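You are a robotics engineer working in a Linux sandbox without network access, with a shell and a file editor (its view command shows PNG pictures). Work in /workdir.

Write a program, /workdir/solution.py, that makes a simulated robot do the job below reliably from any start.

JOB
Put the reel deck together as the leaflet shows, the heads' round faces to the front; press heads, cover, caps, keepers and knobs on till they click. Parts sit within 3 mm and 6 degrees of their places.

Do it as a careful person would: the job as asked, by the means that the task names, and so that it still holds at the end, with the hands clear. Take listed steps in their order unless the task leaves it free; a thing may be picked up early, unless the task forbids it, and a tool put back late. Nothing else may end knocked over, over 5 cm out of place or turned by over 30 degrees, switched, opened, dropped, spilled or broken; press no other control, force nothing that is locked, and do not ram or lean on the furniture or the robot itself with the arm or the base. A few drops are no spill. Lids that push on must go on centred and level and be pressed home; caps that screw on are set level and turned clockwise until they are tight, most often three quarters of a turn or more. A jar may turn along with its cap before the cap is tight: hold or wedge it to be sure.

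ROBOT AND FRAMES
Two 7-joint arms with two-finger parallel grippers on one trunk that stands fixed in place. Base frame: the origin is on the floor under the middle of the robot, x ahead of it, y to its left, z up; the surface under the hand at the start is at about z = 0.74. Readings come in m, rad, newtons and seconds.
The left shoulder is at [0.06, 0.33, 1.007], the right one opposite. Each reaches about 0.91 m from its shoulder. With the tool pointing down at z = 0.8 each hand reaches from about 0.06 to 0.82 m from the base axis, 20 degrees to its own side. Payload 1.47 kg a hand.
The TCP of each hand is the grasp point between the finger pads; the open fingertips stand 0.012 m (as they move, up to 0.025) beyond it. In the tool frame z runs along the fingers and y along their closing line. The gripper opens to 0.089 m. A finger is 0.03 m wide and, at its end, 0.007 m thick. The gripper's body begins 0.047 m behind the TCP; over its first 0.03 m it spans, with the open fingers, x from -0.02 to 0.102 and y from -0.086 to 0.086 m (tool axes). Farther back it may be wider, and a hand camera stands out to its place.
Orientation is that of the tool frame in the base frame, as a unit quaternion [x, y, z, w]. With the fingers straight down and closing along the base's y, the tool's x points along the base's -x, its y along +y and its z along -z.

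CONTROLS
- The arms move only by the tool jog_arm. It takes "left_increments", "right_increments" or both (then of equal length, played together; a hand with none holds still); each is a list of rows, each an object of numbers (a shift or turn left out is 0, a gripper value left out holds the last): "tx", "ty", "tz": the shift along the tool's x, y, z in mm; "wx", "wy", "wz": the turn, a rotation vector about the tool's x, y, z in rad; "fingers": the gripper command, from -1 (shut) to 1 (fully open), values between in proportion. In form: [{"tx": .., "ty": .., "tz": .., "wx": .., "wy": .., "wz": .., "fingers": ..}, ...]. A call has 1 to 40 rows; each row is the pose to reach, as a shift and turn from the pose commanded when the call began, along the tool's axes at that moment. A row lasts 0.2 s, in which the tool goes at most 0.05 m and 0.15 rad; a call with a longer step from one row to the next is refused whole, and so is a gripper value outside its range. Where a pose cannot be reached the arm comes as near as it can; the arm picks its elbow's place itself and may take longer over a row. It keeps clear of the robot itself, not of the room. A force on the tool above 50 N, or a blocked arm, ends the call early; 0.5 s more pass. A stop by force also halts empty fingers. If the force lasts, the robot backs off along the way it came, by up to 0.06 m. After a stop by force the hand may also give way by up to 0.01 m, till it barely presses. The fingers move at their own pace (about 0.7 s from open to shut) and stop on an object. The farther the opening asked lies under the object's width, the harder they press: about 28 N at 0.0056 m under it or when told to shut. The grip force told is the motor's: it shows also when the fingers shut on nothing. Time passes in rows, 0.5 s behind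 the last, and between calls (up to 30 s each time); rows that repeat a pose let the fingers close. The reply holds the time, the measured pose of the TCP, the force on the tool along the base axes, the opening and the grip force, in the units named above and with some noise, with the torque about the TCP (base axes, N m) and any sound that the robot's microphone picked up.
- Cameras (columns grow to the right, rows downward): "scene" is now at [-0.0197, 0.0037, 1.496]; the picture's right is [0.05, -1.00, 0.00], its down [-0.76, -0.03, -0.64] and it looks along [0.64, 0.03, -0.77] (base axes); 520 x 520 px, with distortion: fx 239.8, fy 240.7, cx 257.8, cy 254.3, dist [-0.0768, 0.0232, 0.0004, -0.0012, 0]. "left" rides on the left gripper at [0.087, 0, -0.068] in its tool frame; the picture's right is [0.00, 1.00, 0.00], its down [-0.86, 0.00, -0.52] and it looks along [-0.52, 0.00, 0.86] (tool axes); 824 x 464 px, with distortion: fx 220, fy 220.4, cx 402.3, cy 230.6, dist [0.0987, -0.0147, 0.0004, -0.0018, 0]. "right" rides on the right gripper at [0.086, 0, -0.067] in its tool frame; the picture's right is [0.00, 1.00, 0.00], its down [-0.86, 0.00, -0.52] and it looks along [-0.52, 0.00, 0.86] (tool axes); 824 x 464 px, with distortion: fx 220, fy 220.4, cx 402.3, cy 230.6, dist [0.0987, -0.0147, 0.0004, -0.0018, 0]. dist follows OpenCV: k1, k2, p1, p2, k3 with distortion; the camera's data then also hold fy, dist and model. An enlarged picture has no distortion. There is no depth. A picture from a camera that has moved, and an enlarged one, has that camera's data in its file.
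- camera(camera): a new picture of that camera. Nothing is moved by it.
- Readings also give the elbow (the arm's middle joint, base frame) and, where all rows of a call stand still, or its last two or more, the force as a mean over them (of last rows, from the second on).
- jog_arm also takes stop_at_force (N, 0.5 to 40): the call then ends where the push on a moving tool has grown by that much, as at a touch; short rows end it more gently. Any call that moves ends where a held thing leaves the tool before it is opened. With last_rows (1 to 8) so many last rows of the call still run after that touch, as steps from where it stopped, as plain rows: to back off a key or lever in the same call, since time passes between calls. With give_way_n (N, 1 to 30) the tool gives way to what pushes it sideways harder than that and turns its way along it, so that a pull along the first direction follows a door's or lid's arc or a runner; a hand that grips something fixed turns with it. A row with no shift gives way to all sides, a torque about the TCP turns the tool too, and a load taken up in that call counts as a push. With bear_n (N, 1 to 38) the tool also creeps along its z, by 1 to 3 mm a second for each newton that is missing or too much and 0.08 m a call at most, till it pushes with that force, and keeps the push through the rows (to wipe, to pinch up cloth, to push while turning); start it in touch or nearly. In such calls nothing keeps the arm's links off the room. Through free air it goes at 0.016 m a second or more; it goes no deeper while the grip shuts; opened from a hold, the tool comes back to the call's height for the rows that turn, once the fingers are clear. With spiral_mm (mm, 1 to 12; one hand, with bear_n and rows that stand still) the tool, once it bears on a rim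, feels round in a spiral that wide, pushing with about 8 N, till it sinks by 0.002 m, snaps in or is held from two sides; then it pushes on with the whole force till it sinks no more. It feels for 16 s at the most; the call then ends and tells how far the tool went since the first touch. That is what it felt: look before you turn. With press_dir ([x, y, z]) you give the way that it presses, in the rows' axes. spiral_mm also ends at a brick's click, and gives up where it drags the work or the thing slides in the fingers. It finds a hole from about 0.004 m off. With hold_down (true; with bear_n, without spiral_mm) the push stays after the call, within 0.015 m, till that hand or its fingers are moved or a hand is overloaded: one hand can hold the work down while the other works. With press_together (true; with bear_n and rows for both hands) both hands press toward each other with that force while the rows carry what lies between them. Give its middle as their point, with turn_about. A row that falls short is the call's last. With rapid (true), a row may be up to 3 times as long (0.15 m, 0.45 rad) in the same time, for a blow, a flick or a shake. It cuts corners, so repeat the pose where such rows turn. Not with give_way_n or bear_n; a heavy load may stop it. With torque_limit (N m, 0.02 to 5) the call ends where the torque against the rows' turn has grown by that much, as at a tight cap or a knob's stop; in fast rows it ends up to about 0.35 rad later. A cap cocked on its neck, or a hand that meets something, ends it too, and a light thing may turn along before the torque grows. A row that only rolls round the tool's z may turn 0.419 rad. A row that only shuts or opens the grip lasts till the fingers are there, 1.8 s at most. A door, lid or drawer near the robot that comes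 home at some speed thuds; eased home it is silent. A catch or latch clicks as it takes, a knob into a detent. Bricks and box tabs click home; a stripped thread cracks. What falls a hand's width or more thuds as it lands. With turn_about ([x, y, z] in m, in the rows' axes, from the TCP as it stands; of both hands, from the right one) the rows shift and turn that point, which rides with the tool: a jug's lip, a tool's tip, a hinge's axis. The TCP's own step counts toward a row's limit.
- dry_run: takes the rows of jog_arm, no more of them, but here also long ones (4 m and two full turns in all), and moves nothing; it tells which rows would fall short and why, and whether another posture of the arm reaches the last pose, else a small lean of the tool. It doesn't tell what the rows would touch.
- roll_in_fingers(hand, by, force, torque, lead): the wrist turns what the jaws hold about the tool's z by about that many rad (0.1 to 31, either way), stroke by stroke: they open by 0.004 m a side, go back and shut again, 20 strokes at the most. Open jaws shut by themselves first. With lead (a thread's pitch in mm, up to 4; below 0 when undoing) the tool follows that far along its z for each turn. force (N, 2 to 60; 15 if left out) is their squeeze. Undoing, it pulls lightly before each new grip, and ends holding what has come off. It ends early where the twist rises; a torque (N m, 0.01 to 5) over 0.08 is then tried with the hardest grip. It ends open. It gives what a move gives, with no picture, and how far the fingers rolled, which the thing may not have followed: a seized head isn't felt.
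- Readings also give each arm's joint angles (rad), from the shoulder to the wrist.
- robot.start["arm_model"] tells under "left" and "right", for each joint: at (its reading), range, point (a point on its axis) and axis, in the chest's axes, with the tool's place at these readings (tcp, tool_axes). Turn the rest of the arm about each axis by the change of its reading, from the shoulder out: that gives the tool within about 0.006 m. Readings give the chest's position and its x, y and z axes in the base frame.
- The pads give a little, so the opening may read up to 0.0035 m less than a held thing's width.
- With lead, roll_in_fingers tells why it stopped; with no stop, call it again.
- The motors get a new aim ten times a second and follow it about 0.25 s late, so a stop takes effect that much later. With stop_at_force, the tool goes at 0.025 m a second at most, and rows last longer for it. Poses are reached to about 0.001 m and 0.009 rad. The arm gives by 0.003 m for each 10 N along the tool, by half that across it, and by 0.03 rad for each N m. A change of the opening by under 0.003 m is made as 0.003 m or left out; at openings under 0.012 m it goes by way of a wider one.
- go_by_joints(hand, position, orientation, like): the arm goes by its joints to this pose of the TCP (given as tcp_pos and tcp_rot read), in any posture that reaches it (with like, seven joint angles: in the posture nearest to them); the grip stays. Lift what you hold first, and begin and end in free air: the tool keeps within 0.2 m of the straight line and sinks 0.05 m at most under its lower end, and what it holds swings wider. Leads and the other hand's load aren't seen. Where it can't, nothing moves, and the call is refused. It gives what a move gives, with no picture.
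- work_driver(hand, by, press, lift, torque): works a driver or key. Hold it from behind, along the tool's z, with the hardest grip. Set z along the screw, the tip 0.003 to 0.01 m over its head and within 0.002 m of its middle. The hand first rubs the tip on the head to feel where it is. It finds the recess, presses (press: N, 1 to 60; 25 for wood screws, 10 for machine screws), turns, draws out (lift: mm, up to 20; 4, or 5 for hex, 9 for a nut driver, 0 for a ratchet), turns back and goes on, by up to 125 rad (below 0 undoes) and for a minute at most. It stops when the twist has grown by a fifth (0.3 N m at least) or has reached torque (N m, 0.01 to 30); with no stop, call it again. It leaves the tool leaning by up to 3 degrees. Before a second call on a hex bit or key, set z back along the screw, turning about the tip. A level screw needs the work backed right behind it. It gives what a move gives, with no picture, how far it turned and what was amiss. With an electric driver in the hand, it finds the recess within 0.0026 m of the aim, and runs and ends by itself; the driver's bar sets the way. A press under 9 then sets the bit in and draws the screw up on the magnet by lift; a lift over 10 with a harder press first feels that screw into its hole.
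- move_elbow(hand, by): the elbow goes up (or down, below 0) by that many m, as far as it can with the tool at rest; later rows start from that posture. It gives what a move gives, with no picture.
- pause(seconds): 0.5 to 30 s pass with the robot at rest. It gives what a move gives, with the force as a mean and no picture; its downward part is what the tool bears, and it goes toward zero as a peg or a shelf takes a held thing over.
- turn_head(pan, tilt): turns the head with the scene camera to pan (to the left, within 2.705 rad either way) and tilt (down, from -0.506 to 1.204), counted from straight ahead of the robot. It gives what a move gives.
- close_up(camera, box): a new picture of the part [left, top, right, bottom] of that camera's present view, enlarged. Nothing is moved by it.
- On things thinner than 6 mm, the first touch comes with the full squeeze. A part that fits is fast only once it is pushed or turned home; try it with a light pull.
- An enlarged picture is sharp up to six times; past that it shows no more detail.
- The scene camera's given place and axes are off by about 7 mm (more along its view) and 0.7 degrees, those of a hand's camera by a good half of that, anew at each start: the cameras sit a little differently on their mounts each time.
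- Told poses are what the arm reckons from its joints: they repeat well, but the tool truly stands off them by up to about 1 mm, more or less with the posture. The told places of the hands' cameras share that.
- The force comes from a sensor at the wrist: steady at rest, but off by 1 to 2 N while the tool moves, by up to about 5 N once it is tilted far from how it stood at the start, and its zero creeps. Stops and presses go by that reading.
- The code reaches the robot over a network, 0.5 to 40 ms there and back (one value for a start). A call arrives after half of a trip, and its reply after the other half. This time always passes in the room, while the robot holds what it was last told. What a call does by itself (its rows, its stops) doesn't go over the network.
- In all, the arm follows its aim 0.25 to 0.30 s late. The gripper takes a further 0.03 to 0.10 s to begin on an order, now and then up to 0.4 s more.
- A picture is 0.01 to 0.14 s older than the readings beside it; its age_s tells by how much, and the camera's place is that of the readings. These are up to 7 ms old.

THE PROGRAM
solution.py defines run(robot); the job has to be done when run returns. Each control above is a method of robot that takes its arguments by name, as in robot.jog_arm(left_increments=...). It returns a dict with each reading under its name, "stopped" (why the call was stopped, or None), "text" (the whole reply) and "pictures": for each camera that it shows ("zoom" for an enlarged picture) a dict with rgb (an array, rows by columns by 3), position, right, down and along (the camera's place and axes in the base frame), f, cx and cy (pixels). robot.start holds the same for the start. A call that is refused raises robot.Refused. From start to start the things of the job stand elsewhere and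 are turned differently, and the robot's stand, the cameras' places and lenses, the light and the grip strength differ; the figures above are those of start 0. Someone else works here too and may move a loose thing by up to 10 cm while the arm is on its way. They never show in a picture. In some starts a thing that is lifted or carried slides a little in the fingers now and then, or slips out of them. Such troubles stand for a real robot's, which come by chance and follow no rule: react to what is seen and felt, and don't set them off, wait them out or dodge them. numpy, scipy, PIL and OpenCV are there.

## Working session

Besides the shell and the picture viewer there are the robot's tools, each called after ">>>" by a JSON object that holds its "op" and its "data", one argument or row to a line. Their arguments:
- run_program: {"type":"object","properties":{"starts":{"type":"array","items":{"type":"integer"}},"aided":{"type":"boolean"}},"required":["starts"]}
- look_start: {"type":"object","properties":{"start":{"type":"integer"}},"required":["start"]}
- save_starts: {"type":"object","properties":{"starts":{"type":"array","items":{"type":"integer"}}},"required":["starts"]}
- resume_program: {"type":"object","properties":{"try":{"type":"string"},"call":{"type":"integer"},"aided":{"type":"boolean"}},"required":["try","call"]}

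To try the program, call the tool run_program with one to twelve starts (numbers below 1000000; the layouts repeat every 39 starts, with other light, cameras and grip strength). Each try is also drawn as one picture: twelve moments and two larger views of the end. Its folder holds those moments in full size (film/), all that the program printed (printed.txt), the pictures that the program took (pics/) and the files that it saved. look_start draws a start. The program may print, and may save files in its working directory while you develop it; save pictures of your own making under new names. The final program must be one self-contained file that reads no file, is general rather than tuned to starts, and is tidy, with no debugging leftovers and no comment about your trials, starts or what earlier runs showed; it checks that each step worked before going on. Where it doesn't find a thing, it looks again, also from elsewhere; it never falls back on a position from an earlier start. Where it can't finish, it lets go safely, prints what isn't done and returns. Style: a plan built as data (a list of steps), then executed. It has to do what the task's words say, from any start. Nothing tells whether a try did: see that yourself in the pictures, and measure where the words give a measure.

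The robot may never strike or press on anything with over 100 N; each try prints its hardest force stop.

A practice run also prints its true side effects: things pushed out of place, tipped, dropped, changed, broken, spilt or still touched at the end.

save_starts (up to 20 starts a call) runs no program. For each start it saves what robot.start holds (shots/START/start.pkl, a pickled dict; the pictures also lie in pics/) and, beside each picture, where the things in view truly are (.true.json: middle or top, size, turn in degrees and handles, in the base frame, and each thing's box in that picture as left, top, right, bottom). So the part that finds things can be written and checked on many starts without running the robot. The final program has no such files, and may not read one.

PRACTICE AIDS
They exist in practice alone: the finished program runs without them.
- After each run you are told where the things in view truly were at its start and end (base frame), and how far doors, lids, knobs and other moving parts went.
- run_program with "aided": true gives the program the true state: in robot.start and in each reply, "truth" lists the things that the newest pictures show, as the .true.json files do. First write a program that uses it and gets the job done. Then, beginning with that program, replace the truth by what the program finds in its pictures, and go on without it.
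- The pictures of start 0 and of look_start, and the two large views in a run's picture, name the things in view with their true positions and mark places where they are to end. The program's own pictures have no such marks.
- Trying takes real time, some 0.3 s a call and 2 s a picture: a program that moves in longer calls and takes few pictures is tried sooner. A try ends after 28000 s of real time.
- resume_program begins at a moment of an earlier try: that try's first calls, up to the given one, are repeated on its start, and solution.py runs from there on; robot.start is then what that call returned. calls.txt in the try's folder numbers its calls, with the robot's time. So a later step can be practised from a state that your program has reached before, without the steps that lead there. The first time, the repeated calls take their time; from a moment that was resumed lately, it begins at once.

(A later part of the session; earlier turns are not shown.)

```bash
cd /workdir; cat src/50_bench.py src/60_plan.py
```

```text
# ---------------------------------------------------------------- finding parts in pictures

class Thing:
    """A part at a pose, and how well the pictures bore that out."""

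    def __init__(self, part, pose, score=1.):
        self.part, self.pose, self.score = part, pose, score

    @property
    def middle(self):
        return apply(self.pose, UP * self.part.height / 2)

    @property
    def tilt(self):
        return min(angle(self.pose[:3, 2], UP * side) for side in ((1, -1) if self.part in REVERSIBLE else (1,)))

    def lookalikes(self):
        """The thing itself, and turned in the ways that are easily taken for it."""
        part = self.part
        turns = [turn(z=a) for a in (90, 180, 270)] if part in HEADS else [turn(x=180)] if part in (CAP, KEEPER, KNOB) else []
        return [self] + [Thing(part, self.pose @ shift(z=part.height / 2) @ T @ shift(z=-part.height / 2)) for T in turns]

    def overlaps(self, other):
        return np.linalg.norm((self.middle - other.middle)[:2]) < 0.4 * (self.part.width + other.part.width)


def rests(part):
    """The ways in which a part may stand, lean or lie, as turns."""
    if part.round:
        tilts = (0, 12) if part in REELS else (0, 15, 180) if part is PLATTER else (0, 30, 90, 150, 180)
        return [turn(z=a) @ turn(y=tilt) for tilt in tilts for a in range(0, 360, {0: 360, 90: 20}.get(tilt % 180, 45))]
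    if part is COVER:
        return [turn(z=a) @ turn(y=tilt) for tilt in (0, 55, -55) for a in range(0, 180, 10 if tilt else 5)]
    return [turn(z=a) @ down for down in (np.eye(4), turn(y=-90), turn(y=90), turn(x=90), turn(x=-90), turn(x=180))
            for a in range(0, 360, 15)]


def set_on(part, axes, point):
    """The pose with these axes whose middle is over a point and whose lowest spot is level with it."""
    middle = axes[:3, 2] * part.height / 2
    return placed(axes, point - [middle[0], middle[1], (part.shape.skin @ axes[2, :3]).min()])


def blobs(picture, part, scale):
    """Pixels at which a patch of the part's paints and size shows, the clearest first."""
    share = picture.paints({'hub'} if part in REELS else set(part.shape.paint) - {'any', 'brass'})
    sigma = 0.33 * scale * (60 if part is COVER else part.width)
    stands_out = cv2.GaussianBlur(share, (0, 0), sigma) - cv2.GaussianBlur(share, (0, 0), 2 * sigma)
    peak = stands_out == cv2.dilate(stands_out, np.ones((2 * int(sigma) + 3,) * 2, np.uint8))
    v, u = np.nonzero(peak & (stands_out > 0.1))
    return np.c_[u, v][np.argsort(-stands_out[v, u])]


def agreement(picture, part, pose):
    """How well a picture shows the part at a pose: its edges and paints, in the open, with no more of them around."""
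    picture, shape = picture.coarse(pose[:3, 3], 0.4), part.shape
    points = apply(pose, shape.point[shape.seen_edges(apply(inv(pose), picture.pose[:3, 3]))])
    corners = cv2.convexHull(np.float32(picture.project(points)))[:, 0]
    hull = np.concatenate([corners + t * (np.roll(corners, 1, 0) - corners) for t in (0, 0.33, 0.67)])
    ring = hull + unit(hull - hull.mean(0)) * 3.5 * picture.scale(pose[:3, 3])
    paints, counts = np.unique(shape.paint[shape.paint != 'any'], return_counts=True)
    spill = 0 if part in REELS else picture.at(picture.paint(paints[counts.argmax()]), ring).mean()
    return picture.match(shape, pose, samples=300)[0] * (1 - 0.4 * spill) * (0.7 + 0.3 * picture.shows(points).mean())


def rated(pictures, part, pose):
    thing = Thing(part, pose, np.mean([agreement(picture, part, pose) for picture in pictures]))
    thing.score *= 1 if thing.tilt < 10 else 0.96
    return thing


def examine(picture, part, point, keep=4, spread_up=0.1):
    """The likeliest ways in which the part rests near a point of the ground, as far as one picture tells."""
    grain = 2.5 if part.shape.radius > 40 else 1.
    offsets = grid(30 if part is COVER else 5 + 0.15 * part.width, 1.4 * grain)
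    poses = [set_on(part, axes, point) for axes in rests(part)]
    found = [fit_pose([picture], part.shape, pose, np.array([2, 1.5, 1, 0.7]) * grain, (3, 3, spread_up, 12, 12, 12))[0]
             for score, pose in search(picture.coarse(point, grain), part.shape, poses, offsets, keep) if score > 0.35]
    return sorted((rated([picture], part, pose) for pose in found), key=lambda thing: -thing.score)


def plate_colour(pictures, deck):
    spots = apply(deck, grid(95, 10))
    return np.median(np.concatenate([p.read(p.rgb, spots[p.shows(spots)]) for p in pictures]), axis=0)


def find_deck(picture):
    """The deck's pose in a wide picture of the table, or None."""
    pixels = picture.rgb.reshape(-1, 3)
    picture.white = np.float32(np.median(pixels[pixels.min(1) >= np.percentile(pixels.min(1), 90)], axis=0))
    middle = np.array([650, 0, DECK_TOP])
    poses = [shift(*middle) @ turn(z=a) for a in range(0, 180, 4)]
    _, case = search(picture.coarse(middle, 5), CASE, poses, grid(240, 6))[0]
    case, _ = fit_pose([picture], CASE, case, (8, 6, 4, 3, 2), (10, 10, 0.1, 0.1, 0.1, 5))
    ways = [fit_pose([picture], DECK, case @ turn(z=a), (4, 3, 2, 2), (5, 5, 0.1, 0.1, 0.1, 2))[0] for a in (0, 180)]
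    scores = [picture.match(DECK, pose, samples=600)[0] for pose in ways]
    return ways[np.argmax(scores)] if max(scores) > 0.42 else None


# ---------------------------------------------------------------- the bench

class Relief:
    """Heights over the table, on a grid."""
    CELL, CORNER, SIZE = 1.5, np.float32([150, -900]), (640, 1200)

    def __init__(self, z=TABLE):
        self.z = np.full(self.SIZE, z, np.float32)

    def cells(self, points):
        return np.clip((points[..., :2] - self.CORNER) / self.CELL + 0.5, 0, np.float32(self.SIZE) - 1).astype(np.int32)

    def points(self, mask, z):
        return np.c_[np.argwhere(mask) * self.CELL + self.CORNER, np.full(np.count_nonzero(mask), z)]

    def at(self, points):
        cells = self.cells(points)
        return self.z[cells[..., 0], cells[..., 1]]

    def add(self, points):
        """Raises the ground under the hull of the points to the highest of them."""
        cells = self.cells(points)
        (a, b), (c, d) = cells.min(0), cells.max(0) + 1
        block = np.zeros((c - a, d - b), np.float32)
        hull = cv2.convexHull((cells - (a, b))[:, ::-1].astype(np.int32))
        cv2.fillConvexPoly(block, hull, float(points[:, 2].max()))
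        self.z[a:c, b:d] = np.maximum(self.z[a:c, b:d], block)
        return self

    def grown(self, margin):
        size = 2 * int(round(margin / self.CELL)) + 1
        return Relief(cv2.dilate(self.z, cv2.getStructuringElement(cv2.MORPH_ELLIPSE, (size, size))))

    def under(self, poses, points):
        """For each pose, how far the lowest of the points that ride on it stays over the ground."""
        poses, points = np.float32(poses), np.float32(points)
        return np.concatenate([np.zeros(0)] + [
            (world[..., 2] - self.at(world)).min(1) for some in np.array_split(poses, 1 + len(poses) // 500)
            for world in [points @ some[:, :3, :3].transpose(0, 2, 1) + some[:, None, :3, 3]]])


def level_patch(length, width, at):
    """The cells of an oblong on the table."""
    return Relief(0).add(np.c_[oblong(length, width, at[:2]), np.ones(4)]).z > 0


class Bench:
    """What is known of the table: the deck, the trays, the leaflet, and the loose and the mounted parts."""
    FRONT, BACK, SIDE = -212, 300, 600

    def __init__(self, deck):
        self.deck, self.loose, self.done, self.doubted = deck, [], [], []
        self.ground, self.rails = Relief(), Relief()
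        self.middle = np.r_[deck[:2, 3] - [30, 0], TRAY]
        self.leaflet = shift(*self.middle + [205, 0, TABLE - TRAY]) @ turn(y=-74)
        self.tiles = self.middle + [(x, y, 0) for y in (430, 160, -160, -430) for x in (-85, 150)]

    def mounted(self, deck):
        return [(step.part.shape, deck @ shift(*step.seat)) for step in self.done]

    def known(self, but=None):
        """The deck and all parts but one, as (shape, pose)."""
        return ([(CASE, self.deck), (DECK, self.deck)] + self.mounted(self.deck)
                + [(thing.part.shape, thing.pose) for thing in self.loose if thing is not but])

    def relief(self, but=None):
        relief = Relief(np.maximum(self.ground.z, self.rails.z))
        for shape, pose in self.known(but):
            for solid in shape.solids:
                relief.add(apply(pose, solid))
        for rise in range(0, 306, 25):
            edge = apply(self.leaflet, [(rise, -204, 8), (rise, 204, 8)])
            relief.add(np.r_[edge, edge + [200, 0, 25]])
        return relief

    def on_deck(self, points):
        return (np.abs(apply(inv(self.deck), points)[..., :2]) < (110, 150)).all(-1)

    def floor(self, points):
        """The height of the table, tray or plate under points."""
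        return np.where(self.on_deck(points), DECK_TOP, self.ground.at(points))

    def painted(self, picture, paint, mask, z):
        """In which cells of a mask a paint shows at a height, and which cells the picture shows at all."""
        points = self.ground.points(mask, z)
        there, seen = np.zeros((2, *Relief.SIZE), np.uint8)
        seen[mask] = picture.shows(points)
        there[mask] = picture.read(picture.paint(paint), points) > 0.5
        return cv2.morphologyEx(there & seen, cv2.MORPH_OPEN, np.ones((3, 3))), seen > 0

    def find_furniture(self, wide, pictures):
        """Enters the trays by their red mats, and the leaflet that stands behind them."""
        mats = np.max([self.painted(picture, 'mat', level_patch(240, 280, tile), TRAY)[0]
                       for picture, tile in zip(pictures, self.tiles)], axis=0)
        _, label, stats, _ = cv2.connectedComponentsWithStats(mats)
        self.ground, trays = Relief(), []
        for k in 1 + np.argsort(-stats[1:, cv2.CC_STAT_AREA])[:2]:
            middle, size, slant = cv2.minAreaRect(np.float32(self.ground.points(label == k, 0)[:, :2]))
            trays.append(np.c_[cv2.boxPoints((middle, np.add(size, 12), slant)), [TRAY] * 4])
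            self.ground.add(trays[-1])
        if len(trays) == 2:
            self.middle = np.mean(trays, axis=(0, 1))
        foot = self.middle + [205, 0, TABLE - TRAY]
        poses = [shift(*foot) @ turn(z=a) @ turn(y=-74) for a in range(-6, 7, 2)]
        rough = wide.behind([(CASE, self.deck)], foot, 400).coarse(foot, 3)
        _, self.leaflet = search(rough, LEAFLET, poses, grid(70, 3) * [0.15, 1, 0])[0]

    def find_rails(self, picture, centre, size):
        """Enters the wooden rails that a picture shows on the trays."""
        inside = (cv2.erode(self.ground.z, np.ones((19, 19))) > TABLE) & level_patch(size, size, centre)
        there, seen = self.painted(picture.behind(self.known(), centre, size), 'wood', inside, TRAY + 10)
        self.rails.z[seen] = np.where(there[seen], TRAY + 10, TABLE)

    def spots(self, picture, part, centre, radius, known):
        """Points of the ground near a centre on which the part may lie, by the patches of its paints."""
        rough = picture.behind(known, centre, radius).coarse(centre, 1.5)
        pixels, rise = blobs(rough, part, rough.scale(centre))[:40], 0.6 * part.height
        points = rough.on_level(pixels, DECK_TOP + rise)
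        for level in (TRAY, TABLE):
            afloat = self.floor(points) < points[:, 2] - rise - 1
            points[afloat] = rough.on_level(pixels[afloat], level + rise)
        x, y, _ = (points - self.middle).T
        along, across, off = apply(inv(self.leaflet), points).T
        on_table = (x > self.FRONT) & (x < self.BACK) & (np.abs(y) < self.SIDE) & ((np.abs(across) > 208) | (off > 6))
        near = np.linalg.norm((points - centre)[:, :2], axis=1) < radius
        return points[near & on_table & rough.shows(points)] - UP * rise

    def survey(self, pictures, centres, wanted):
        """Finds the wanted parts anew in pictures around these centres: the large ones first, then the small."""
        self.loose = []
        for large in (True, False):
            parts = [part for part in wanted if (part.shape.radius > 25) == large]
            known, finds = self.known(), []
            for k, picture in enumerate(pictures):
                for part in (part for part in KIT if part in parts):
                    points = self.spots(picture, part, centres[k], 230, known)
                    far = np.linalg.norm(points[:, None, :2] - centres[:, :2], axis=2)
                    for point in points[far[:, k] < far.min(1) + 20][:10]:
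                        finds += examine(picture.behind(known, point, part.shape.radius), part, point, 3)[:1]
            self.loose += self.assign(finds, parts)

    def assign(self, finds, parts):
        """Shares the finds out among the parts, at most one to a place."""
        for thing in finds:
            thing.score -= 0.1 * self.on_deck(thing.middle)
            thing.score -= 0.15 * sum(other.part is thing.part and other.overlaps(thing) for other in self.doubted)
        places = []
        for thing in sorted(finds, key=lambda thing: -thing.score):
            place = next((place for place in places if place[0].overlaps(thing)), None)
            if place:
                place.append(thing)
            else:
                places.append([thing])
        table = [[next((thing for thing in place if thing.part is part), None) for part in parts] for place in places]
        gain = [max(thing.score - 0.38, 0) if thing else 0 for row in table for thing in row]
        gain = np.reshape(gain, (len(places), len(parts)))
        return [table[i][j] for i, j in zip(*linear_sum_assignment(gain, maximize=True)) if gain[i, j] > 0]

    def recognise(self, picture, thing, radius):
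        """The likeliest poses of a loose part in a close picture of where it was thought to be."""
        part, known = thing.part, self.known(but=thing)
        points = [np.r_[thing.middle[:2], self.floor(thing.middle)]]
        points += list(self.spots(picture, part, thing.middle, radius, known)[:3])
        finds = [find for point in points
                 for find in examine(picture.behind(known, point, part.shape.radius), part, point, 6, 4)]
        finds.sort(key=lambda find: 0.001 * np.linalg.norm(find.middle - thing.middle) - find.score)
        return [find for find in finds if find.overlaps(finds[0])][:6]

    def refine(self, pictures, thing, guesses):
        """The best of the guesses at a loose part, once fitted to all the pictures."""
        part, finds = thing.part, []
        for picture in pictures:
            picture.behind(self.known(but=thing), guesses[0].middle, part.shape.radius)
        for guess in guesses[0].lookalikes() + guesses[1:]:
            pose, _ = fit_pose(pictures, part.shape, guess.pose, (3, 2, 1.5, 1, 0.6, 0.4, 0.4), (4, 4, 5, 12, 12, 12))
            finds.append(rated(pictures, part, pose))
        return max(finds, key=lambda find: find.score)

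    def on_flat(self, thing):
        """Whether there is no step in the ground under a thing or right beside it."""
        return np.ptp(self.floor(thing.middle + grid(thing.part.shape.radius + 3, 3))) == 0

    def levelled(self, thing):
        """The thing set square on the ground, if it nearly is so."""
        part, pose = thing.part, thing.pose
        axis = np.abs(pose[2, :3]).argmax() if part in HEADS else 2
        upright = UP * np.sign(pose[2, axis])
        if angle(pose[:3, axis], upright) < (7 if self.on_flat(thing) else 2.5):
            pose = placed(swing(pose[:3, axis], upright) @ pose, thing.middle) @ shift(z=-part.height / 2)
        afloat = apply(pose, part.shape.skin)[:, 2].min() - self.floor(thing.middle)
        if -3 < afloat < (0 if part in HEADS and thing.tilt < 45 else 3):
            pose = shift(z=-afloat) @ pose
        return Thing(part, pose, thing.score)

    def update_near(self, picture, thing, radius):
        """Enters more exactly what a close picture shows around a thing."""
        for other in self.loose:
            if other is not thing and picture.shows(other.middle[None], 30)[0]:
                picture.behind(self.known(but=other), other.middle, other.part.shape.radius)
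                finds = examine(picture, other.part, np.r_[other.middle[:2], self.floor(other.middle)], 3, 2)
                if finds and finds[0].score > 0.55:
                    other.pose = self.levelled(finds[0]).pose
        self.find_rails(picture, thing.middle, 2 * radius)


# ---------------------------------------------------------------- planning how to hold and move a part

GAP = 3.

# hold: the tool in the part's frame; start, end: the part's poses; lift: how far over its end it is let go.
Move = namedtuple('Move', 'arm hold start end lift mounts cost')


def box_points(low, high):
    x, y, z = (np.linspace(a, b, 2 + int((b - a) / 14)) for a, b in zip(low, high))
    points = np.stack(np.meshgrid(x, y, z), -1).reshape(-1, 3)
    return points[((points == low) | (points == high)).any(1)]


@cache
def hand_points(width):
    """Points on the fingers, as they close in on something that wide, and on the rest of the hand."""
    tip, side = fingertip(width), width / 2 + GAP
    knuckle = 50 + 0.81 * side

    def plate(half, end, ys):
        rim = [(x, end) for x in np.linspace(-half, half, 9)] + [(x, end - d) for x in (half, -half) for d in range(4, 40, 4)]
        return [(x, y, z) for x, z in rim for y in ys]

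    finger = plate(15.3, tip, (side - GAP + 1, side + 2.5, side + 6.6)) + plate(9, tip - 8.5, (side + 9.5, side + 12.3))
    finger += [(x, side + 12 + t * (knuckle - side - 12), tip - 22 - t * (tip + 16))
               for x in (-9, 0, 9) for t in np.linspace(0, 1, 12)]
    body = [box_points((-25, -knuckle, -70), (33, knuckle, -46)), box_points((33, -13, -97), (105, 13, -63)),
            box_points((-57, -20, -118), (-30, 20, -79))]
    body += [[(45 * np.cos(a), 45 * np.sin(a), z) for a in np.arange(10) * np.pi / 5] for z in range(-240, -80, 30)]
    return np.r_[finger, np.multiply(finger, (1, -1, 1))], np.concatenate(body)


@cache
def holds(part):
    """The ways to hold a part: the tool's poses in its frame, their tilts, and how weak each hold is."""
    tip, (low, high), found = fingertip(part.width), part.zone, []
    faces = {0: (0,)} if part.round else {90: (-12, 0, 12)} if part is COVER else {0: (-3, 9), 180: (-3, 9), 90: (0,), 270: (0,)}
    for yaw, across in faces.items():
        contact = np.array([(u, 0, z) if yaw % 180 == 0 else (0, u, z) for u in across for z in np.arange(low, high + 0.1, 0.5)])
        for tilt in range(-30, 31, 10) if part.shape.radius > 40 else range(-180, 180, 10):
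            axes = placed(tool(yaw, tilt), UP * (low + high) / 2)
            x, _, z = apply(inv(axes), contact).T
            for side in (0,) if part is COVER else (0, 4, -4, 8, -8, 11, -11, 14, -14):
                for depth in np.arange(-6, min(12.5, z.max() + 4), 1.5):
                    covered = contact[(np.abs(x - side) < 14.3) & (z < depth - 1)]
                    pose = axes @ shift(side, 0, depth - tip)
                    length = np.ptp(covered[:, 2]) if len(covered) else 0
                    corners = apply(pose, [(15.3, 0, tip), (-15.3, 0, tip)])
                    if length >= 3.5 and (part not in REELS or corners[:, 2].min() > 13):
                        found.append((pose, tilt, 7 / length + 0.03 * abs(side) + 0.15 * (yaw % 180 > 0)))
    return tuple(map(np.array, zip(*found)))


def likenesses(part):
    """The turns after which a part looks and fits the same."""
    spins = [turn(z=a) for a in range(0, 360, 15 if part.round else 180 if part is COVER else 360)]
    flips = [shift(z=part.height) @ turn(x=180) @ spin for spin in spins if part in REVERSIBLE]
    return np.array(spins + flips)


class Planner:
    """Chooses arm, hold and way for a loose part, by way of stops on the table where it has to be turned over."""
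    STOP = 3.

    def __init__(self, bench, arms, thing, shake=0.):
        self.bench, self.arms, self.thing, self.part, self.shake = bench, arms, thing, thing.part, shake
        self.holds, self.tilts, self.weakness = holds(self.part)
        self.relief = bench.relief(but=thing)
        self.tight, self.soft, self.wide = (self.relief.grown(margin) for margin in (1.5, 5, 11))

    def strains(self, hands):
        """For each arm, how hard it is to bring the hand to each pose."""
        if not len(hands):
            return np.zeros((len(self.arms), 0))
        keys = np.rint(np.c_[hands[:, :3, 3] / 30, hands[:, :3, 0] * 9, hands[:, :3, 2] * 9])
        _, first, which = np.unique(keys, axis=0, return_index=True, return_inverse=True)
        return np.array([arm.ease(hands[first], self.wide)[which.ravel()] for arm in self.arms])

    def costs(self, poses, slack=0.):
        """The cost of each hold at each pose of the part, by arm, and the lift (up to slack) that clears the hand."""
        finger, body = hand_points(self.part.width)
        upward = np.einsum('pk,hkj->phj', poses[:, 2, :3], self.holds[:, :3, :3])
        i, h = np.nonzero((upward[..., 2] < -0.45) & (np.abs(upward[..., 1]) < (0.05 if slack else 0.55)))
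        hands, need = poses[i] @ self.holds[h], np.zeros(len(i))
        for relief, points, margin in ((self.tight, finger[:27:8], 1), (self.wide, body, 5), (self.tight, finger, 1)):
            need = np.maximum(need, margin - relief.under(hands, points))
            i, h, hands, need = (values[need <= slack] for values in (i, h, hands, need))
        hands[:, 2, 3] += need
        cramped = (np.clip(2 - self.soft.under(hands, finger), 0, 4) * 0.35
                   + np.clip(20 - self.wide.under(hands, body), 0, 15) * 0.05)
        askew = 0.4 * (1 + hands[:, 2, 2]) + 4 * np.abs(hands[:, 2, 1])
        cost, lift = np.full((len(self.arms), len(poses), len(self.holds)), np.inf), np.zeros(upward.shape[:2])
        whim = self.shake * (np.random.rand(len(poses))[i] + np.random.rand(36)[self.tilts[h] // 10])
        cost[:, i, h], lift[i, h] = cramped + askew + 0.3 * need + whim + self.strains(hands), need
        return cost, lift

    def free_spots(self):
        """Roomy spots on flat ground: one before the deck, and one on the part's side of it."""
        bench = self.bench
        flat = (self.relief.z == bench.ground.z) & (bench.ground.grown(3).z == bench.ground.z)
        flat &= level_patch(330, 960, bench.middle - [35, 0, 0])
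        room = cv2.distanceTransform(np.uint8(flat), cv2.DIST_L2, 5)[flat] * Relief.CELL
        points = bench.ground.points(flat, 0)
        points[:, 2] = bench.ground.z[flat]
        side = bench.middle[1] + 300 * np.sign(self.thing.middle[1] - bench.middle[1])
        return [points[np.argmax(np.minimum(room, 70) - 0.1 * np.abs(points[:, 1] - y) - 0.02 * points[:, 0])]
                for y in (bench.middle[1], side)]

    def stops(self):
        """Poses in which the part may rest at a stop, which of them are alike, and the ways to leave it in each."""
        part, resting, leaving = self.part, [], []
        leans = (0, 90, -90) if part.round or part in HEADS and self.thing.tilt > 45 else (0,)
        for spot in self.free_spots():
            for lean, a in product(leans, range(0, 360, 30)):
                for short in (0, 10, -10, 20, -20) if part.round and part.width < 30 else (0,):
                    leaving.append((set_on(part, turn(z=a) @ turn(y=lean + short), spot), len(resting), 0.04 * abs(short)))
                resting.append(set_on(part, turn(z=a) @ turn(y=lean), spot))
        resting = np.array(resting)
        keys = np.rint(np.c_[resting[:, :3, 3], resting[:, :3, 2] * 20, resting[:, :3, 0] * 20 * (not part.round)])
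        return resting, np.unique(keys, axis=0, return_inverse=True)[1].ravel(), tuple(map(np.array, zip(*leaving)))

    def best(self, step):
        """The best next move for a step, or None."""
        part, start = self.part, self.thing.pose
        if part.round:
            start = start @ turn(z=heading(start[2, :3]))
        starts, seats = start @ likenesses(part), self.bench.deck @ shift(*step.seat) @ likenesses(part)
        pick, _ = self.costs(starts)
        first = pick.min(1) + self.weakness + [[0.8 * arm.parked] for arm in self.arms]
        ends = seats
        put, lift = self.costs(seats, 0. if part.clicks else min(step.entry - step.seat[2] - part.height / 2, 14.))
        onward = mount = put + 0.015 * np.abs(self.tilts) + 0.25 * np.maximum(np.abs(self.tilts - 5) - 30, 0)
        doubt = 0 if self.thing.tilt < 1 else self.STOP * (0.5 if part.shape.radius > 25 else 2)
        if (first + mount.min(1)).min() + doubt > 2 * self.STOP:
            resting, alike, (leaving, target, shortfall) = self.stops()
            again = self.costs(resting)[0] + self.weakness
            leave, raised = self.costs(leaving, 4. if part.round else 0.2)
            ends, lift = np.r_[seats, leaving], np.r_[lift, raised]
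            for _ in range(2):
                rest = (again + onward.min(1)[:, None]).min((0, 2))
                rest = np.array([rest[alike == kind].min() for kind in alike])
                onward = np.concatenate([mount, leave + (self.STOP + shortfall + rest[target])[:, None]], 1)
        onward[:, :len(seats)] += doubt
        total = first + onward.min(1)
        a, h = np.unravel_index(total.argmin(), total.shape)
        end = onward[a, :, h].argmin()
        if np.isfinite(total[a, h]):
            return Move(self.arms[a], self.holds[h], starts[pick[a, :, h].argmin()], ends[end], lift[end, h],
                        end < len(seats), total[a, h])
```

```bash
cd /workdir; cat src/70_work.py dev/dbg.py; cat dig.py seg.py pp.py
```

```text
# ---------------------------------------------------------------- doing the job

class Lost(Setback):
    """The table no longer is as it was last seen."""


class Mover:
    """Takes the hands about over the bench; `load` is the part in the hand, at its pose in the tool's frame."""

    def __init__(self, rig):
        self.rig, self.arms, self.bench, self.load = rig, rig.arms, None, None

    def bulk(self, arm):
        """Points on the hand and on its load."""
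        finger, body = hand_points(10 * int(arm.width / 10))
        points = [finger[::3], body]
        if self.load:
            points.append(apply(self.load.pose, self.load.part.shape.skin[::3]))
        return np.concatenate(points)

    def park(self, arm):
        if not arm.parked:
            self.cross(arm, arm.home)

    def travel(self, arm, goal, width=None):
        for other in self.arms:
            if other is not arm:
                self.park(other)
        self.cross(arm, goal, width)

    def cross(self, arm, goal, width=None):
        """Goes straight to a near pose, and else up, across by the joints at the lowest safe height, and down."""
        chain, start, points, relief = arm.chain, arm.aim, self.bulk(arm), self.bench.relief().grown(10)
        (last,), (strain,) = chain.solve(goal)
        if not np.isfinite(strain):
            raise Setback(f'the {arm.side} arm cannot reach where it should go')
        far, turned_by = apart(start, goal)
        if far < 130 and turned_by < 40 and np.abs(last - arm.joints).max() < 1:
            if relief.under(between(start, goal, 8), points).min() > 4:
                return arm.jog(goal, width=width)
        up, over = (shift(z=max(0, 8 - relief.under([T], points)[0])) @ T for T in (start, goal))
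        for back, level in product((0, 70, 140), np.arange(min(up[2, 3], over[2, 3]), 1130, 15)):
            leave, arrive = (shift(-back, 0, max(0, level - T[2, 3])) @ T for T in (up, over))
            if relief.under(between(up, leave, 6) + between(over, arrive, 6), points).min() < 6:
                continue
            ends, miss = chain.refine(np.array([leave, arrive]), [arm.joints, last])
            if miss.max() < 1 and ends[:, 3].min() > 0.5:
                if relief.under(chain.forward(np.linspace(*ends, 25))[0], points).min() > 20:
                    if apart(start, leave)[0] > 1 or width:
                        arm.jog(up, leave, width=width)
                    arm.swing_to(ends[1])
                    return arm.jog(over, goal) if apart(arrive, goal)[0] > 1 else None
        raise Setback(f'the {arm.side} hand has no free way')

    def view(self, arm, points, distance, tilt=20, yaw=None, width=None):
        """A picture of the points by a hand's camera, from as near to this tilt and yaw as is free."""
        point, relief = np.mean(points, axis=0), self.bench.relief().grown(11)
        yaws, tilts = np.array(list(product(range(0, 360, 15), range(-20, 61, 10)))).T
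        hands = np.array([arm.facing(point, distance, tool(*way)) for way in zip(yaws, tilts)])
        off_yaw = np.abs((yaws - (heading(arm.pose[:, 0]) if yaw is None else yaw) + 180) % 360 - 180)
        cost = arm.ease(hands, relief) + np.abs(tilts - tilt) / 20 + off_yaw / (300 if yaw is None else 30)
        cost[relief.under(hands, self.bulk(arm)) < 25] = np.inf
        sight = point + np.linspace(0.2, 1, 20)[:, None] * ((hands @ arm.mount)[:, None, :3, 3] - point)
        cost += 3 * (sight[..., 2] < relief.at(sight)).any(1)
        if not np.isfinite(cost.min()):
            raise Setback(f'the {arm.side} hand cannot look there')
        self.travel(arm, hands[cost.argmin()], width)
        return arm.look(points)


class Scout(Mover):
    """Finds the deck and the parts, and learns how the cameras sit on their mounts."""
    HEAD_TURNS = ((0, 0.85), (0.25, 0.95), (-0.25, 0.95))
    DECK_VIEWS = ((100, 10), (50, 40), (-20, 25), (-90, 10), (-160, 5))

    def overview(self, points):
        return self.rig.scene.take(Camera.told(self.rig.scene.lens), points)

    def tile_views(self):
        return [self.overview(tile + np.c_[oblong(250, 290), np.zeros(4)]) for tile in self.bench.tiles]

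    def see_deck(self):
        """A wide picture of the table, and the deck's pose in it."""
        for head in (None, *self.HEAD_TURNS):
            if head:
                self.rig.call('turn_head', pan=head[0], tilt=head[1])
                self.rig.scene.lens = self.rig.call('camera', camera='scene')['pictures']['scene']
            wide = self.overview(np.c_[oblong(520, 760, (650, 0)), [DECK_TOP] * 4])
            deck = find_deck(wide)
            if deck is not None:
                return wide, deck
        raise Setback('the deck is not to be seen')

    def calibrate(self, arm):
        """Fits the place of a hand's camera and that of the deck to views of the deck from all round."""
        deck, camera = self.bench.deck, arm.camera
        corners = apply(deck, np.c_[oblong(200, 290, (-15, 0)), np.zeros(4)])
        pictures = [self.view(arm, corners, 250, tilt, arm.sign * yaw) for yaw, tilt in self.DECK_VIEWS]
        camera.white = plate_colour(pictures, deck)
        for picture in pictures:
            picture.behind(self.bench.mounted(deck), deck[:3, 3], 200).white = np.float32(camera.white)
        seen = [search(picture.coarse(deck[:3, 3], 2), DECK, [deck], grid(30, 2))[0][1] for picture in pictures]
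        deck = shift(*np.mean(seen, axis=0)[:2, 3], DECK_TOP) @ turn(z=heading(deck[:, 0]))
        x, support = fit(lambda x: [(p, p.told @ moved(np.eye(4), x), DECK, moved(deck, x[6:])) for p in pictures],
                         (6, 6, 6, 1, 1, 1, 6, 6, 0.02, 0.03, 0.03, 1), (10, 8, 6, 5, 4, 3, 2, 1.5, 1, 0.7, 0.5, 0.5))
        log('cal', arm.side, x, support)  #D
        if support < 0.2:
            raise Setback(f'the {arm.side} camera does not make out the deck')
        camera.fix, arm.deck = moved(np.eye(4), x), moved(deck, x[6:])
        self.bench.deck = arm.deck

    def prepare(self):
        for arm in self.arms:
            if self.bench:
                self.park(arm)
            else:
                arm.swing_to(arm.chain.solve(arm.home)[0][0])
        wide, deck = self.see_deck()
        self.bench, scene = Bench(deck), self.rig.scene
        scene.white = plate_colour([wide], deck)
        tiles = self.tile_views()
        self.bench.find_furniture(wide, tiles)
        for arm in self.arms:
            self.calibrate(arm)
        x, support = fit(lambda x: [(p, p.told @ moved(np.eye(4), x), DECK, self.bench.deck) for p in [wide, *tiles[2:6]]],
                         (5, 5, 8, 1, 1, 1), (25, 18, 12, 8, 6, 4, 3, 2, 1.5, 1, 1))
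        log('scene', x, support)  #D
        scene.fix = moved(np.eye(4), x)
        for picture in (wide, *tiles):
            picture.pose = picture.told @ scene.fix
        self.bench.find_furniture(wide, tiles)
        self.survey(tiles)

    def survey(self, tiles=None):
        """Finds all parts that are not mounted yet with the scene camera."""
        bench = self.bench
        if not tiles:
            for arm in self.arms:
                self.park(arm)
            tiles = self.tile_views()
            if any(arm.deck is None for arm in self.arms):
                with suppress(Setback):
                    bench.deck = self.see_deck()[1]
            for arm in self.arms:
                if arm.deck is None:
                    self.calibrate(arm)
        bench.survey(tiles, bench.tiles, [step.part for step in PLAN[len(bench.done):]])
        for picture, tile in zip(tiles, bench.tiles):
            bench.find_rails(picture, tile, 270)
        log('survey', pz(bench.deck), *['\n      %s %.2f t%d %s' % (t.part.name, t.score, t.tilt, t.middle.round()) for t in bench.loose])  #D

    def comb(self, part):
        """Looks for a part with the hands' cameras, which see where the scene camera doesn't."""
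        bench, finds = self.bench, []
        for y, x in product((430, 215, 0, -215, -430), (-90, 130)):
            centre = bench.middle + [x, y, 0]
            with suppress(Setback):
                picture = self.view(self.arms[int(y < 0)], around(centre, 150), 300)
                known = bench.known()
                for point in bench.spots(picture, part, centre, 170, known)[:8]:
                    finds += examine(picture.behind(known, point, part.shape.radius), part, point)[:1]
        bench.loose += bench.assign(finds, [part])

    def locate(self, step):
        """The loose parts that would do for a step, the nearest first."""
        for look in (lambda: None, self.survey, lambda: self.comb(step.part)):
            look()
            things = [thing for thing in self.bench.loose if thing.part is step.part]
            if things:
                return sorted(things, key=lambda thing: np.linalg.norm(thing.middle - apply(self.bench.deck, step.seat)))
        raise Setback(f'no {step.part.name} is to be seen')

    def study(self, thing):
        """Looks at a loose part from close by and enters how it lies; gives the pictures."""
        bench, part = self.bench, thing.part
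        side = thing.middle[1] - bench.middle[1] + sum(100 * arm.sign for arm in self.arms if not arm.parked)
        arm, radius = self.arms[int(side < 0)], max(70, part.shape.radius + 25)
        pictures = [self.view(arm, around(thing.middle, radius), 120 + radius, width=part.width + 2 * GAP)]
        guesses = bench.recognise(pictures[0], thing, radius)
        log('guesses', *['%.2f/%d' % (g.score, g.tilt) for g in guesses])  #D
        if guesses and guesses[0].score > 0.45:
            first = guesses[0]
            if first.tilt > 7 or not bench.on_flat(first):
                end_on = heading(first.pose[:, 2]) if part in HEADS and first.tilt > 45 else None
                pictures.append(self.view(arm, around(first.middle, part.shape.radius + 15), 110 + radius, -10, end_on))
            found = bench.refine(pictures, thing, guesses)
            rivals = [other for kind in (HEADS, REELS) if part in kind for other in kind]
            log('study', found.score, found.tilt, found.middle, found.middle - thing.middle, np.array([rated(pictures, r, found.pose).score for r in rivals]), truth(self.rig, part, found.pose))  #D
            if found.score > max([0.5] + [rated(pictures, rival, found.pose).score - 0.03 for rival in rivals]):
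                thing.pose, thing.score = bench.levelled(found).pose, found.score
                bench.update_near(pictures[0], thing, radius)
                return pictures
        bench.doubted.append(thing)
        raise Lost(f'the {part.name} is not where it was seen')


class Fitter(Scout):
    """Picks the parts up, turns them over where needed, and mounts them."""
    TRIES = 7
    PECKS = [ring(0, 1), ring(0, 1), ring(1.3, 6), ring(0, 1) + ring(2.5, 10)]

    def __init__(self, rig):
        super().__init__(rig)
        self.move = None

    def hand_at(self, pose, rise=0.):
        """The tool's pose that has the load so far over a pose."""
        return shift(z=rise) @ pose @ inv(self.load.pose)

    def holding(self):
        return self.load is not None and self.move.arm.width > self.load.part.width - 6

    def approach(self, thing, step, shake):
        """Brings a hand over a part, till a last look bears the planned move out."""
        part, pictures = thing.part, self.study(thing)
        for _ in range(3):
            move = Planner(self.bench, self.arms, thing, shake).best(step)
            if not move:
                dump(self.bench, thing)  #D
                raise Setback(f'there is no way to take the {part.name} to its place')
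            arm, grasp = move.arm, move.start @ move.hold
            log('plan', arm.side, desc(grasp), '->', desc(move.end @ move.hold), 'hold', move.hold[:3, 3], 'lift', move.lift, 'cost', move.cost, move.mounts)  #D
            tips = apply(grasp, hand_points(part.width)[0])
            rise = apply(thing.pose, part.shape.skin)[:, 2].max() - tips[:, 2].min()
            back = unit(UP - grasp[2, 1] * grasp[:3, 1])
            self.travel(arm, shift(*back * (rise + 18)) @ grasp, part.width + 2 * GAP)
            picture = arm.look(around(thing.middle, part.shape.radius + 12))
            pictures = [p for p in pictures if p.camera is arm.camera] + [picture]
            seen = self.bench.refine(pictures, thing, [Thing(part, move.start)])
            log('hover', rated([picture], part, seen.pose).score, seen.tilt, seen.middle - thing.middle, pz(self.bench.levelled(seen).pose @ inv(move.start))[3:])  #D
            if rated([picture], part, seen.pose).score < 0.68 * thing.score:
                pictures = self.study(thing)
                continue
            thing.pose = self.bench.levelled(seen).pose
            far, turned_by = apart(thing.pose @ shift(z=part.height / 2), move.start @ shift(z=part.height / 2))
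            if far < 2.5 and turned_by < 5:
                return move._replace(start=thing.pose), back * (rise + 3)
        raise Setback(f'the {part.name} is not seen clearly')

    def pick(self, thing, step, shake):
        self.move, clear = self.approach(thing, step, shake)
        arm, part, grasp = self.move.arm, thing.part, self.move.start @ self.move.hold
        arm.reach(shift(*clear) @ grasp)
        if arm.feel_to(grasp, 5, step=3) and apart(arm.pose, grasp)[0] > 1.5:
            raise Lost(f'the fingers met something on their way to the {part.name}')
        log('at grasp', arm.pose[:3, 3] - grasp[:3, 3])  #D
        arm.jog(width=0)
        held = inv(arm.pose) @ self.move.start
        held[1, 3] -= apply(held, UP * part.height / 2)[1]
        self.bench.loose.remove(thing)
        self.load = Thing(part, held)
        if not -4.5 < arm.width - part.width < 2.5:
            raise Lost(f'the {part.name} is not properly between the fingers')
        arm.jog(shift(*clear) @ arm.aim, step=12)

    def see_load(self, also):
        """Enters how the load sits in the fingers; gives the picture, which shows some other points too."""
        arm, part, held = self.move.arm, self.load.part, self.load.pose
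        middle = apply(held, UP * part.height / 2)
        picture = arm.look(np.r_[also, apply(arm.pose @ held, part.shape.skin), around(apply(arm.pose, middle), 28)])
        if not self.holding():
            raise Lost(f'the {part.name} has left the fingers')
        hand, reaches = picture.hand, (2, 1.5, 1, 0.6, 0.4, 0.4)

        def slid(pose, x):
            return hand @ shift(*middle + x[:3]) @ turn(y=x[3]) @ shift(*-middle) @ inv(hand) @ pose

        tipped = [slid(hand @ held, [0, 0, 0, a]) for a in range(-24, 25, 6)]
        offsets = grid(10, 1)[:, [0, 2, 1]] @ hand[:3, :3].T
        guesses = [pose for _, pose in search(picture.coarse(hand[:3, 3], 0.7), part.shape, tipped, offsets, 3)]
        poses = [fit_pose([picture], part.shape, hand @ held, reaches, (2, 2, 0.15, 0.8, 0.8, 2))[0]]
        for guess in [hand @ held] + guesses:
            x, _ = fit(lambda x: [(picture, picture.pose, part.shape, slid(guess, x))], (1.5, 0.7, 1.5, 3), reaches)
            poses.append(slid(guess, x))
        gains = [agreement(picture, part, pose) - np.dot(apart(pose, poses[0]), (0.006, 0.003)) for pose in poses]
        gains[0] += 0.12
        log('load', *['%.2f%s%d' % (g, (inv(hand) @ T @ shift(z=part.height / 2) - held @ shift(z=part.height / 2))[:3, 3].round(1).tolist(), turn_of(inv(hand) @ T @ inv(held))[1]) for g, T in zip(gains, poses)], 'SLID' * int(np.argmax(gains) > 0), truth(self.rig, part, poses[np.argmax(gains)]))  #D
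        self.load.pose = inv(hand) @ poses[np.argmax(gains)]
        picture.own.append((part.shape, hand @ self.load.pose))
        return picture

    def see_seat(self, picture, seat):
        """Fits the deck as the working arm finds it to a picture of a seat."""
        arm = self.move.arm
        picture.behind(self.bench.mounted(arm.deck), apply(arm.deck, seat), 150)
        deck, support = fit_pose([picture], DECK, arm.deck, (2.5, 1.5, 1, 0.6, 0.4, 0.4), (1, 1, 0.1, 0.05, 0.05, 0.2))
        log('seat', apply(deck, seat) - apply(arm.deck, seat), support)  #D
        if support > 0.15:
            arm.deck = deck

    def let_go(self):
        arm, part = self.move.arm, self.load.part
        arm.jog(width=max(part.width, arm.width) + 2 * GAP)
        self.load = None
        arm.jog(shift(z=part.height + 12) @ arm.aim, step=20)

    def set_down(self, pose, lift):
        """Leaves the load on the table at a pose."""
        arm, part = self.move.arm, self.load.part
        self.travel(arm, self.hand_at(pose, lift + 18))
        arm.feel_to(self.hand_at(pose, lift - 0.5), 3, step=2)
        if not self.holding():
            raise Lost(f'the {part.name} has left the fingers')
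        log('set down', arm.pose[:3, 3] - self.hand_at(pose)[:3, 3])  #D
        thing = Thing(part, arm.pose @ self.load.pose)
        self.let_go()
        self.bench.loose.append(thing)

    def thread(self, step):
        """Threads the load on to its pin or into its socket, trying round about where it doesn't go at once.

        Gives the height of the load over its seat."""
        arm, part, entry = self.move.arm, step.part, step.entry - step.seat[2]
        spot, low = inv(self.bench.deck) @ self.move.end, self.move.lift if self.move.lift > 0.5 else -1

        def hand(rise, x=0., y=0.):
            return shift(x, y) @ self.hand_at(arm.deck @ spot, rise)

        self.travel(arm, hand(entry + 12))
        for offsets in self.PECKS:
            for _ in range(3):
                arm.jog(hand(entry + 12))
                self.see_seat(self.see_load(around(apply(arm.deck, step.seat), 45)), step.seat)
                if arm.is_at(hand(entry + 12), 5):
                    break
            rims = []
            for x, y in offsets:
                arm.reach(hand(entry + (3 if rims else 6), x, y))
                arm.sink(arm.aim[2, 3] - hand(low)[2, 3])
                risen = (arm.pose - hand(0))[2, 3]
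                log('foot', arm.pose[:3, 3] - hand(0)[:3, 3])  #D
                if not self.holding():
                    raise Lost(f'the {part.name} has left the fingers')
                if risen < (entry + max(low, 4 if part in HEADS else 1)) / 2:
                    return risen
                rims.append(risen - entry)
                arm.jog(shift(z=entry + 4 + max(rims[-1], 0) - risen) @ arm.aim)
            self.load.pose = inv(arm.pose) @ shift(z=-np.median(rims)) @ arm.pose @ self.load.pose
        arm.deck = None
        raise Lost(f'the {part.name} does not go on')

    def push(self, step, risen):
        """Presses on a part with the lowest spot of the fingertips; gives its height over its seat."""
        arm, part = self.move.arm, step.part
        width, slope = 0 if part.clicks else 12, arm.aim[2, 0]
        tip = apply(placed(arm.aim, 0), [-15 * np.sign(slope) * (abs(slope) > 0.08), 0, fingertip(width)])
        home = placed(arm.aim, apply(arm.deck, step.seat) + UP * part.height - tip)
        arm.jog(shift(z=8) @ arm.aim, width=width)
        arm.reach(shift(z=max(risen, 0) + 5) @ home)
        if arm.feel_to(shift(z=-4) @ home, 4):
            arm.press(35 if part.clicks else 10)
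        risen = (arm.pose - home)[2, 3]
        arm.jog(shift(z=15) @ arm.aim)
        log('proud', risen, 0, 0, self.rig.clicks)  #D
        return risen

    def mount(self, step):
        """Puts the load on its seat, and makes sure by the click or by touch that it is home."""
        arm, part, clicks = self.move.arm, step.part, self.rig.clicks
        risen = self.thread(step)
        if part.clicks and self.rig.clicks == clicks:
            arm.press(20, give_way_n=4)
        self.let_go()
        for pushes in range(4):
            if self.rig.clicks > clicks if part.clicks else abs(risen) < 1.8:
                break
            risen = self.push(step, risen)
        else:
            if abs(risen) > 1.8:
                raise Lost(f'the {part.name} does not go home')
        self.bench.done.append(step)

    def recover(self):
        """Puts back what is still held, and gets the hands clear."""
        if self.holding():
            with suppress(Setback):
                if abs(self.move.arm.width - self.load.part.width) < 4.5 and apart(self.move.arm.pose, self.hand_at(self.move.start))[0] > 3:
                    self.move.arm.jog(shift(z=20) @ self.move.arm.aim)
                    self.set_down(self.move.start, 0.5)
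        if self.load:
            self.let_go()

    def carry_out(self, step):
        failures, lost = 0, False
        for _ in range(self.TRIES):
            try:
                if lost:
                    self.survey()
                lost, things = False, self.locate(step)
                self.pick(things[failures // 2 % len(things)], step, 0.7 * min(failures, 3))
                if self.move.mounts:
                    return self.mount(step)
                self.set_down(self.move.end, self.move.lift)
            except Setback as setback:
                log('SETBACK', setback)  #D
                reason, failures, lost = setback, failures + 1, True
                with suppress(Setback):
                    self.recover()
        raise Setback(reason if failures else f'the {step.part.name} will not stand upright')

    def finish(self):
        for action in (self.recover, *(partial(self.park, arm) for arm in self.arms if self.bench)):
            with suppress(Setback):
                action()


def run(robot):
    fitter, to_do = Fitter(Rig(robot)), list(PLAN)
    try:
        try:
            fitter.prepare()
        except Setback:
            fitter.prepare()
        while to_do:
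            log('=====', to_do[0].part.name, to_do[0].seat, 'cpu %.0f' % time.process_time())  #D
            fitter.carry_out(to_do[0])
            to_do.pop(0)
    except Setback as setback:
        print(f'Stopped: {setback}. Not mounted: {", ".join(step.part.name for step in to_do)}.')
    else:
        print('The reel deck is put together.')
    fitter.finish()


import pickle, time
LOG = open('log.txt', 'w')
def fmt(x):
    if isinstance(x, np.ndarray): return str(np.round(x, 2).tolist())
    if isinstance(x, (float, np.floating)): return '%.2f' % x
    return str(x)
def log(*a): print(*map(fmt, a), file=LOG, flush=True)
def pz(T): return np.r_[T[:3, 3], turn_of(T)]
def desc(T): return '(%d,%d,%d y%d t%d)' % (*T[:3, 3], heading(T[:, 0]), np.degrees(np.arcsin(T[2, 0])))
_call = Rig.call
STD = ('t:', 'left_', 'right_', 'chest', 'head pan', 'right joints allow', 'left joints allow')
def call(self, control, **kw):
    self.n = getattr(self, 'n', 0) + 1
    try: r = _call(self, control, **kw)
    except Exception as e:
        log('   REFUSED', control, e); raise
    if 't' in r and control != 'close_up':
        h = kw.get('hand') or ('left' if 'left_increments' in kw else 'right')
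        extra = [l[:130] for l in r['text'].split('\n') if not l.startswith(STD)]
        log('   #%d' % self.n, '%.1f' % r['t'], control[:3], h[0], ' '.join('%s=%s' % (k[:6], v) for k, v in kw.items() if k in ('stop_at_force', 'bear_n', 'spiral_mm', 'give_way_n')),
            np.array(r[h + '_tcp_pos']) * 1000, 'F', r[h + '_force'], 'w%.1f' % (r[h + '_width'] * 1000), 'q', np.round(r[h + '_joint angles'], 1), ' | '.join(extra))
    elif control == 'close_up': log('   #%d' % self.n, 'pic', kw['camera'])
    return r
Rig.call = call

def truth(rig, part, pose):
    mid = apply(pose, UP * part.height / 2)
    c = [t for t in rig.state.get('truth') or [] if t['name'].split(' ')[:2] == part.name.split(' ')[:2]]
    if not c: return ''
    t = min(c, key=lambda t: np.linalg.norm(np.array(t['centre']) * 1000 - mid))
    return 'TRUE%s t%s' % ((np.array(t['centre']) * 1000 - mid).round(1).tolist(), t.get('tilt'))

def dump(bench, thing):
    dump.n = getattr(dump, 'n', 0) + 1
    pickle.dump((bench.deck, cv2.imencode('.png', np.uint8(bench.ground.z - 700))[1], cv2.imencode('.png', np.uint8(bench.rails.z - 700))[1], bench.middle, bench.leaflet, len(bench.done),
                 [(t.part.name, t.pose, t.score) for t in bench.loose], bench.loose.index(thing)), open('none%d.pkl' % dump.n, 'wb'))
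import sys,re
def dig(f,full=False):
    out=[];line=''
    for l in open(f):
        l=l.rstrip('\n')
        if l.startswith('====='): out.append(line); line=' '.join(l.split()[1:3])[:9]+':'
        elif l.startswith('plan'):
            m=re.match(r'plan (\w)\w+ \(.* (y\S+ t\S+)\) -> \(.* (y\S+ t\S+)\).*cost (\S+) (\w+)',l); line+=' P%s[%s>%s]%s'%(m[1],m[2].split()[1],m[3].split()[1],'' if m[5]=='True' else 'stop')
        elif l.startswith('SETBACK'): line+=' !!'+l[8:60]+'!!'
        elif l.startswith('load'): line+=' L'+l.split()[1][:4]+(' SLID' if 'SLID' in l else '')
        elif l.startswith('proud'): a=l.split(); line+=' pr%s/%s'%(a[1],a[3])
        elif l.startswith('   #'):
            if 'spiral=' in l: line+=' SPIRAL'
            if 'bear_n=34' in l or 'bear_n=12' in l: line+=' PUSH'
            if 'heard' in l: line+=' <'+l.split('heard:')[1].split('|')[0].strip()[:12]+'>'
            if 'out of reach' in l: line+=' OOR'
        elif l.startswith('foot'): line+=' f%s'%l.split(',')[-1].strip(' ]')
        elif 'REFUSED' in l: line+=' ref'
        elif l.startswith('survey'): line+=' S'
    out.append(line); return out
for d in sys.argv[1:]:
    print('##',d); print('\n'.join(dig(d+'/log.txt')))
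import sys,re
# seg.py run step [maxlines]
L=open(f'runs/{sys.argv[1]}/log.txt').read().split('=====')[int(sys.argv[2])].split('\n'); n=int(sys.argv[3]) if len(sys.argv)>3 else 60; k=int(sys.argv[4]) if len(sys.argv)>4 else 0
out=[]
for l in L:
    if l.startswith('      ') or 'pic scene' in l: continue
    l=re.sub(r' q \[.*?\]','',l); l=l.replace(', ',',').replace('   #','#').replace('the commanded pose is now the measured one','')
    out.append(l[:230])
print('\n'.join(out[k:k+n]))
# pp.py run step keys [scale] : pictures preceding log lines with these keys
import sys,re,glob,cv2,numpy as np
run,step,keys=sys.argv[1],[int(x) for x in sys.argv[2].split(',')],tuple(sys.argv[3].split(',')); sc=float(sys.argv[4]) if len(sys.argv)>4 else .45
pick=[int(x) for x in sys.argv[5].split(',')] if len(sys.argv)>5 else None
L=open(f'runs/{run}/log.txt').read().split('\n'); fs=sorted(glob.glob(f'runs/{run}/pics/*_zoom.png'),key=lambda f:int(f.split('/')[-1].split('_')[0]))
k=-1;st=0;ims=[];n=-1
for l in L:
    if re.match(r'   #\d+ pic',l): k+=1
    if l.startswith('====='): st+=1
    if st in step and l.startswith(keys):
        n+=1
        if pick and n not in pick: continue
        im=cv2.resize(np.clip(cv2.imread(fs[k])[::-1,::-1]*1.25,0,255).astype(np.uint8),None,fx=sc,fy=sc,interpolation=cv2.INTER_AREA); cv2.putText(im,'%d '%n+l[:30],(3,14),0,.45,(0,255,0),1); ims.append(im); print(n,fs[k].split('/')[-1],end='; ')
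cols=max(1,int(1500//ims[0].shape[1])); ims=ims[:cols*4]
h=max(i.shape[0] for i in ims); w=max(i.shape[1] for i in ims); M=np.zeros((h*((len(ims)+cols-1)//cols),w*min(cols,len(ims)),3),np.uint8)
for k,i in enumerate(ims): M[k//cols*h:k//cols*h+i.shape[0],k%cols*w:k%cols*w+i.shape[1]]=i
cv2.imwrite('v/a.png',M)
```

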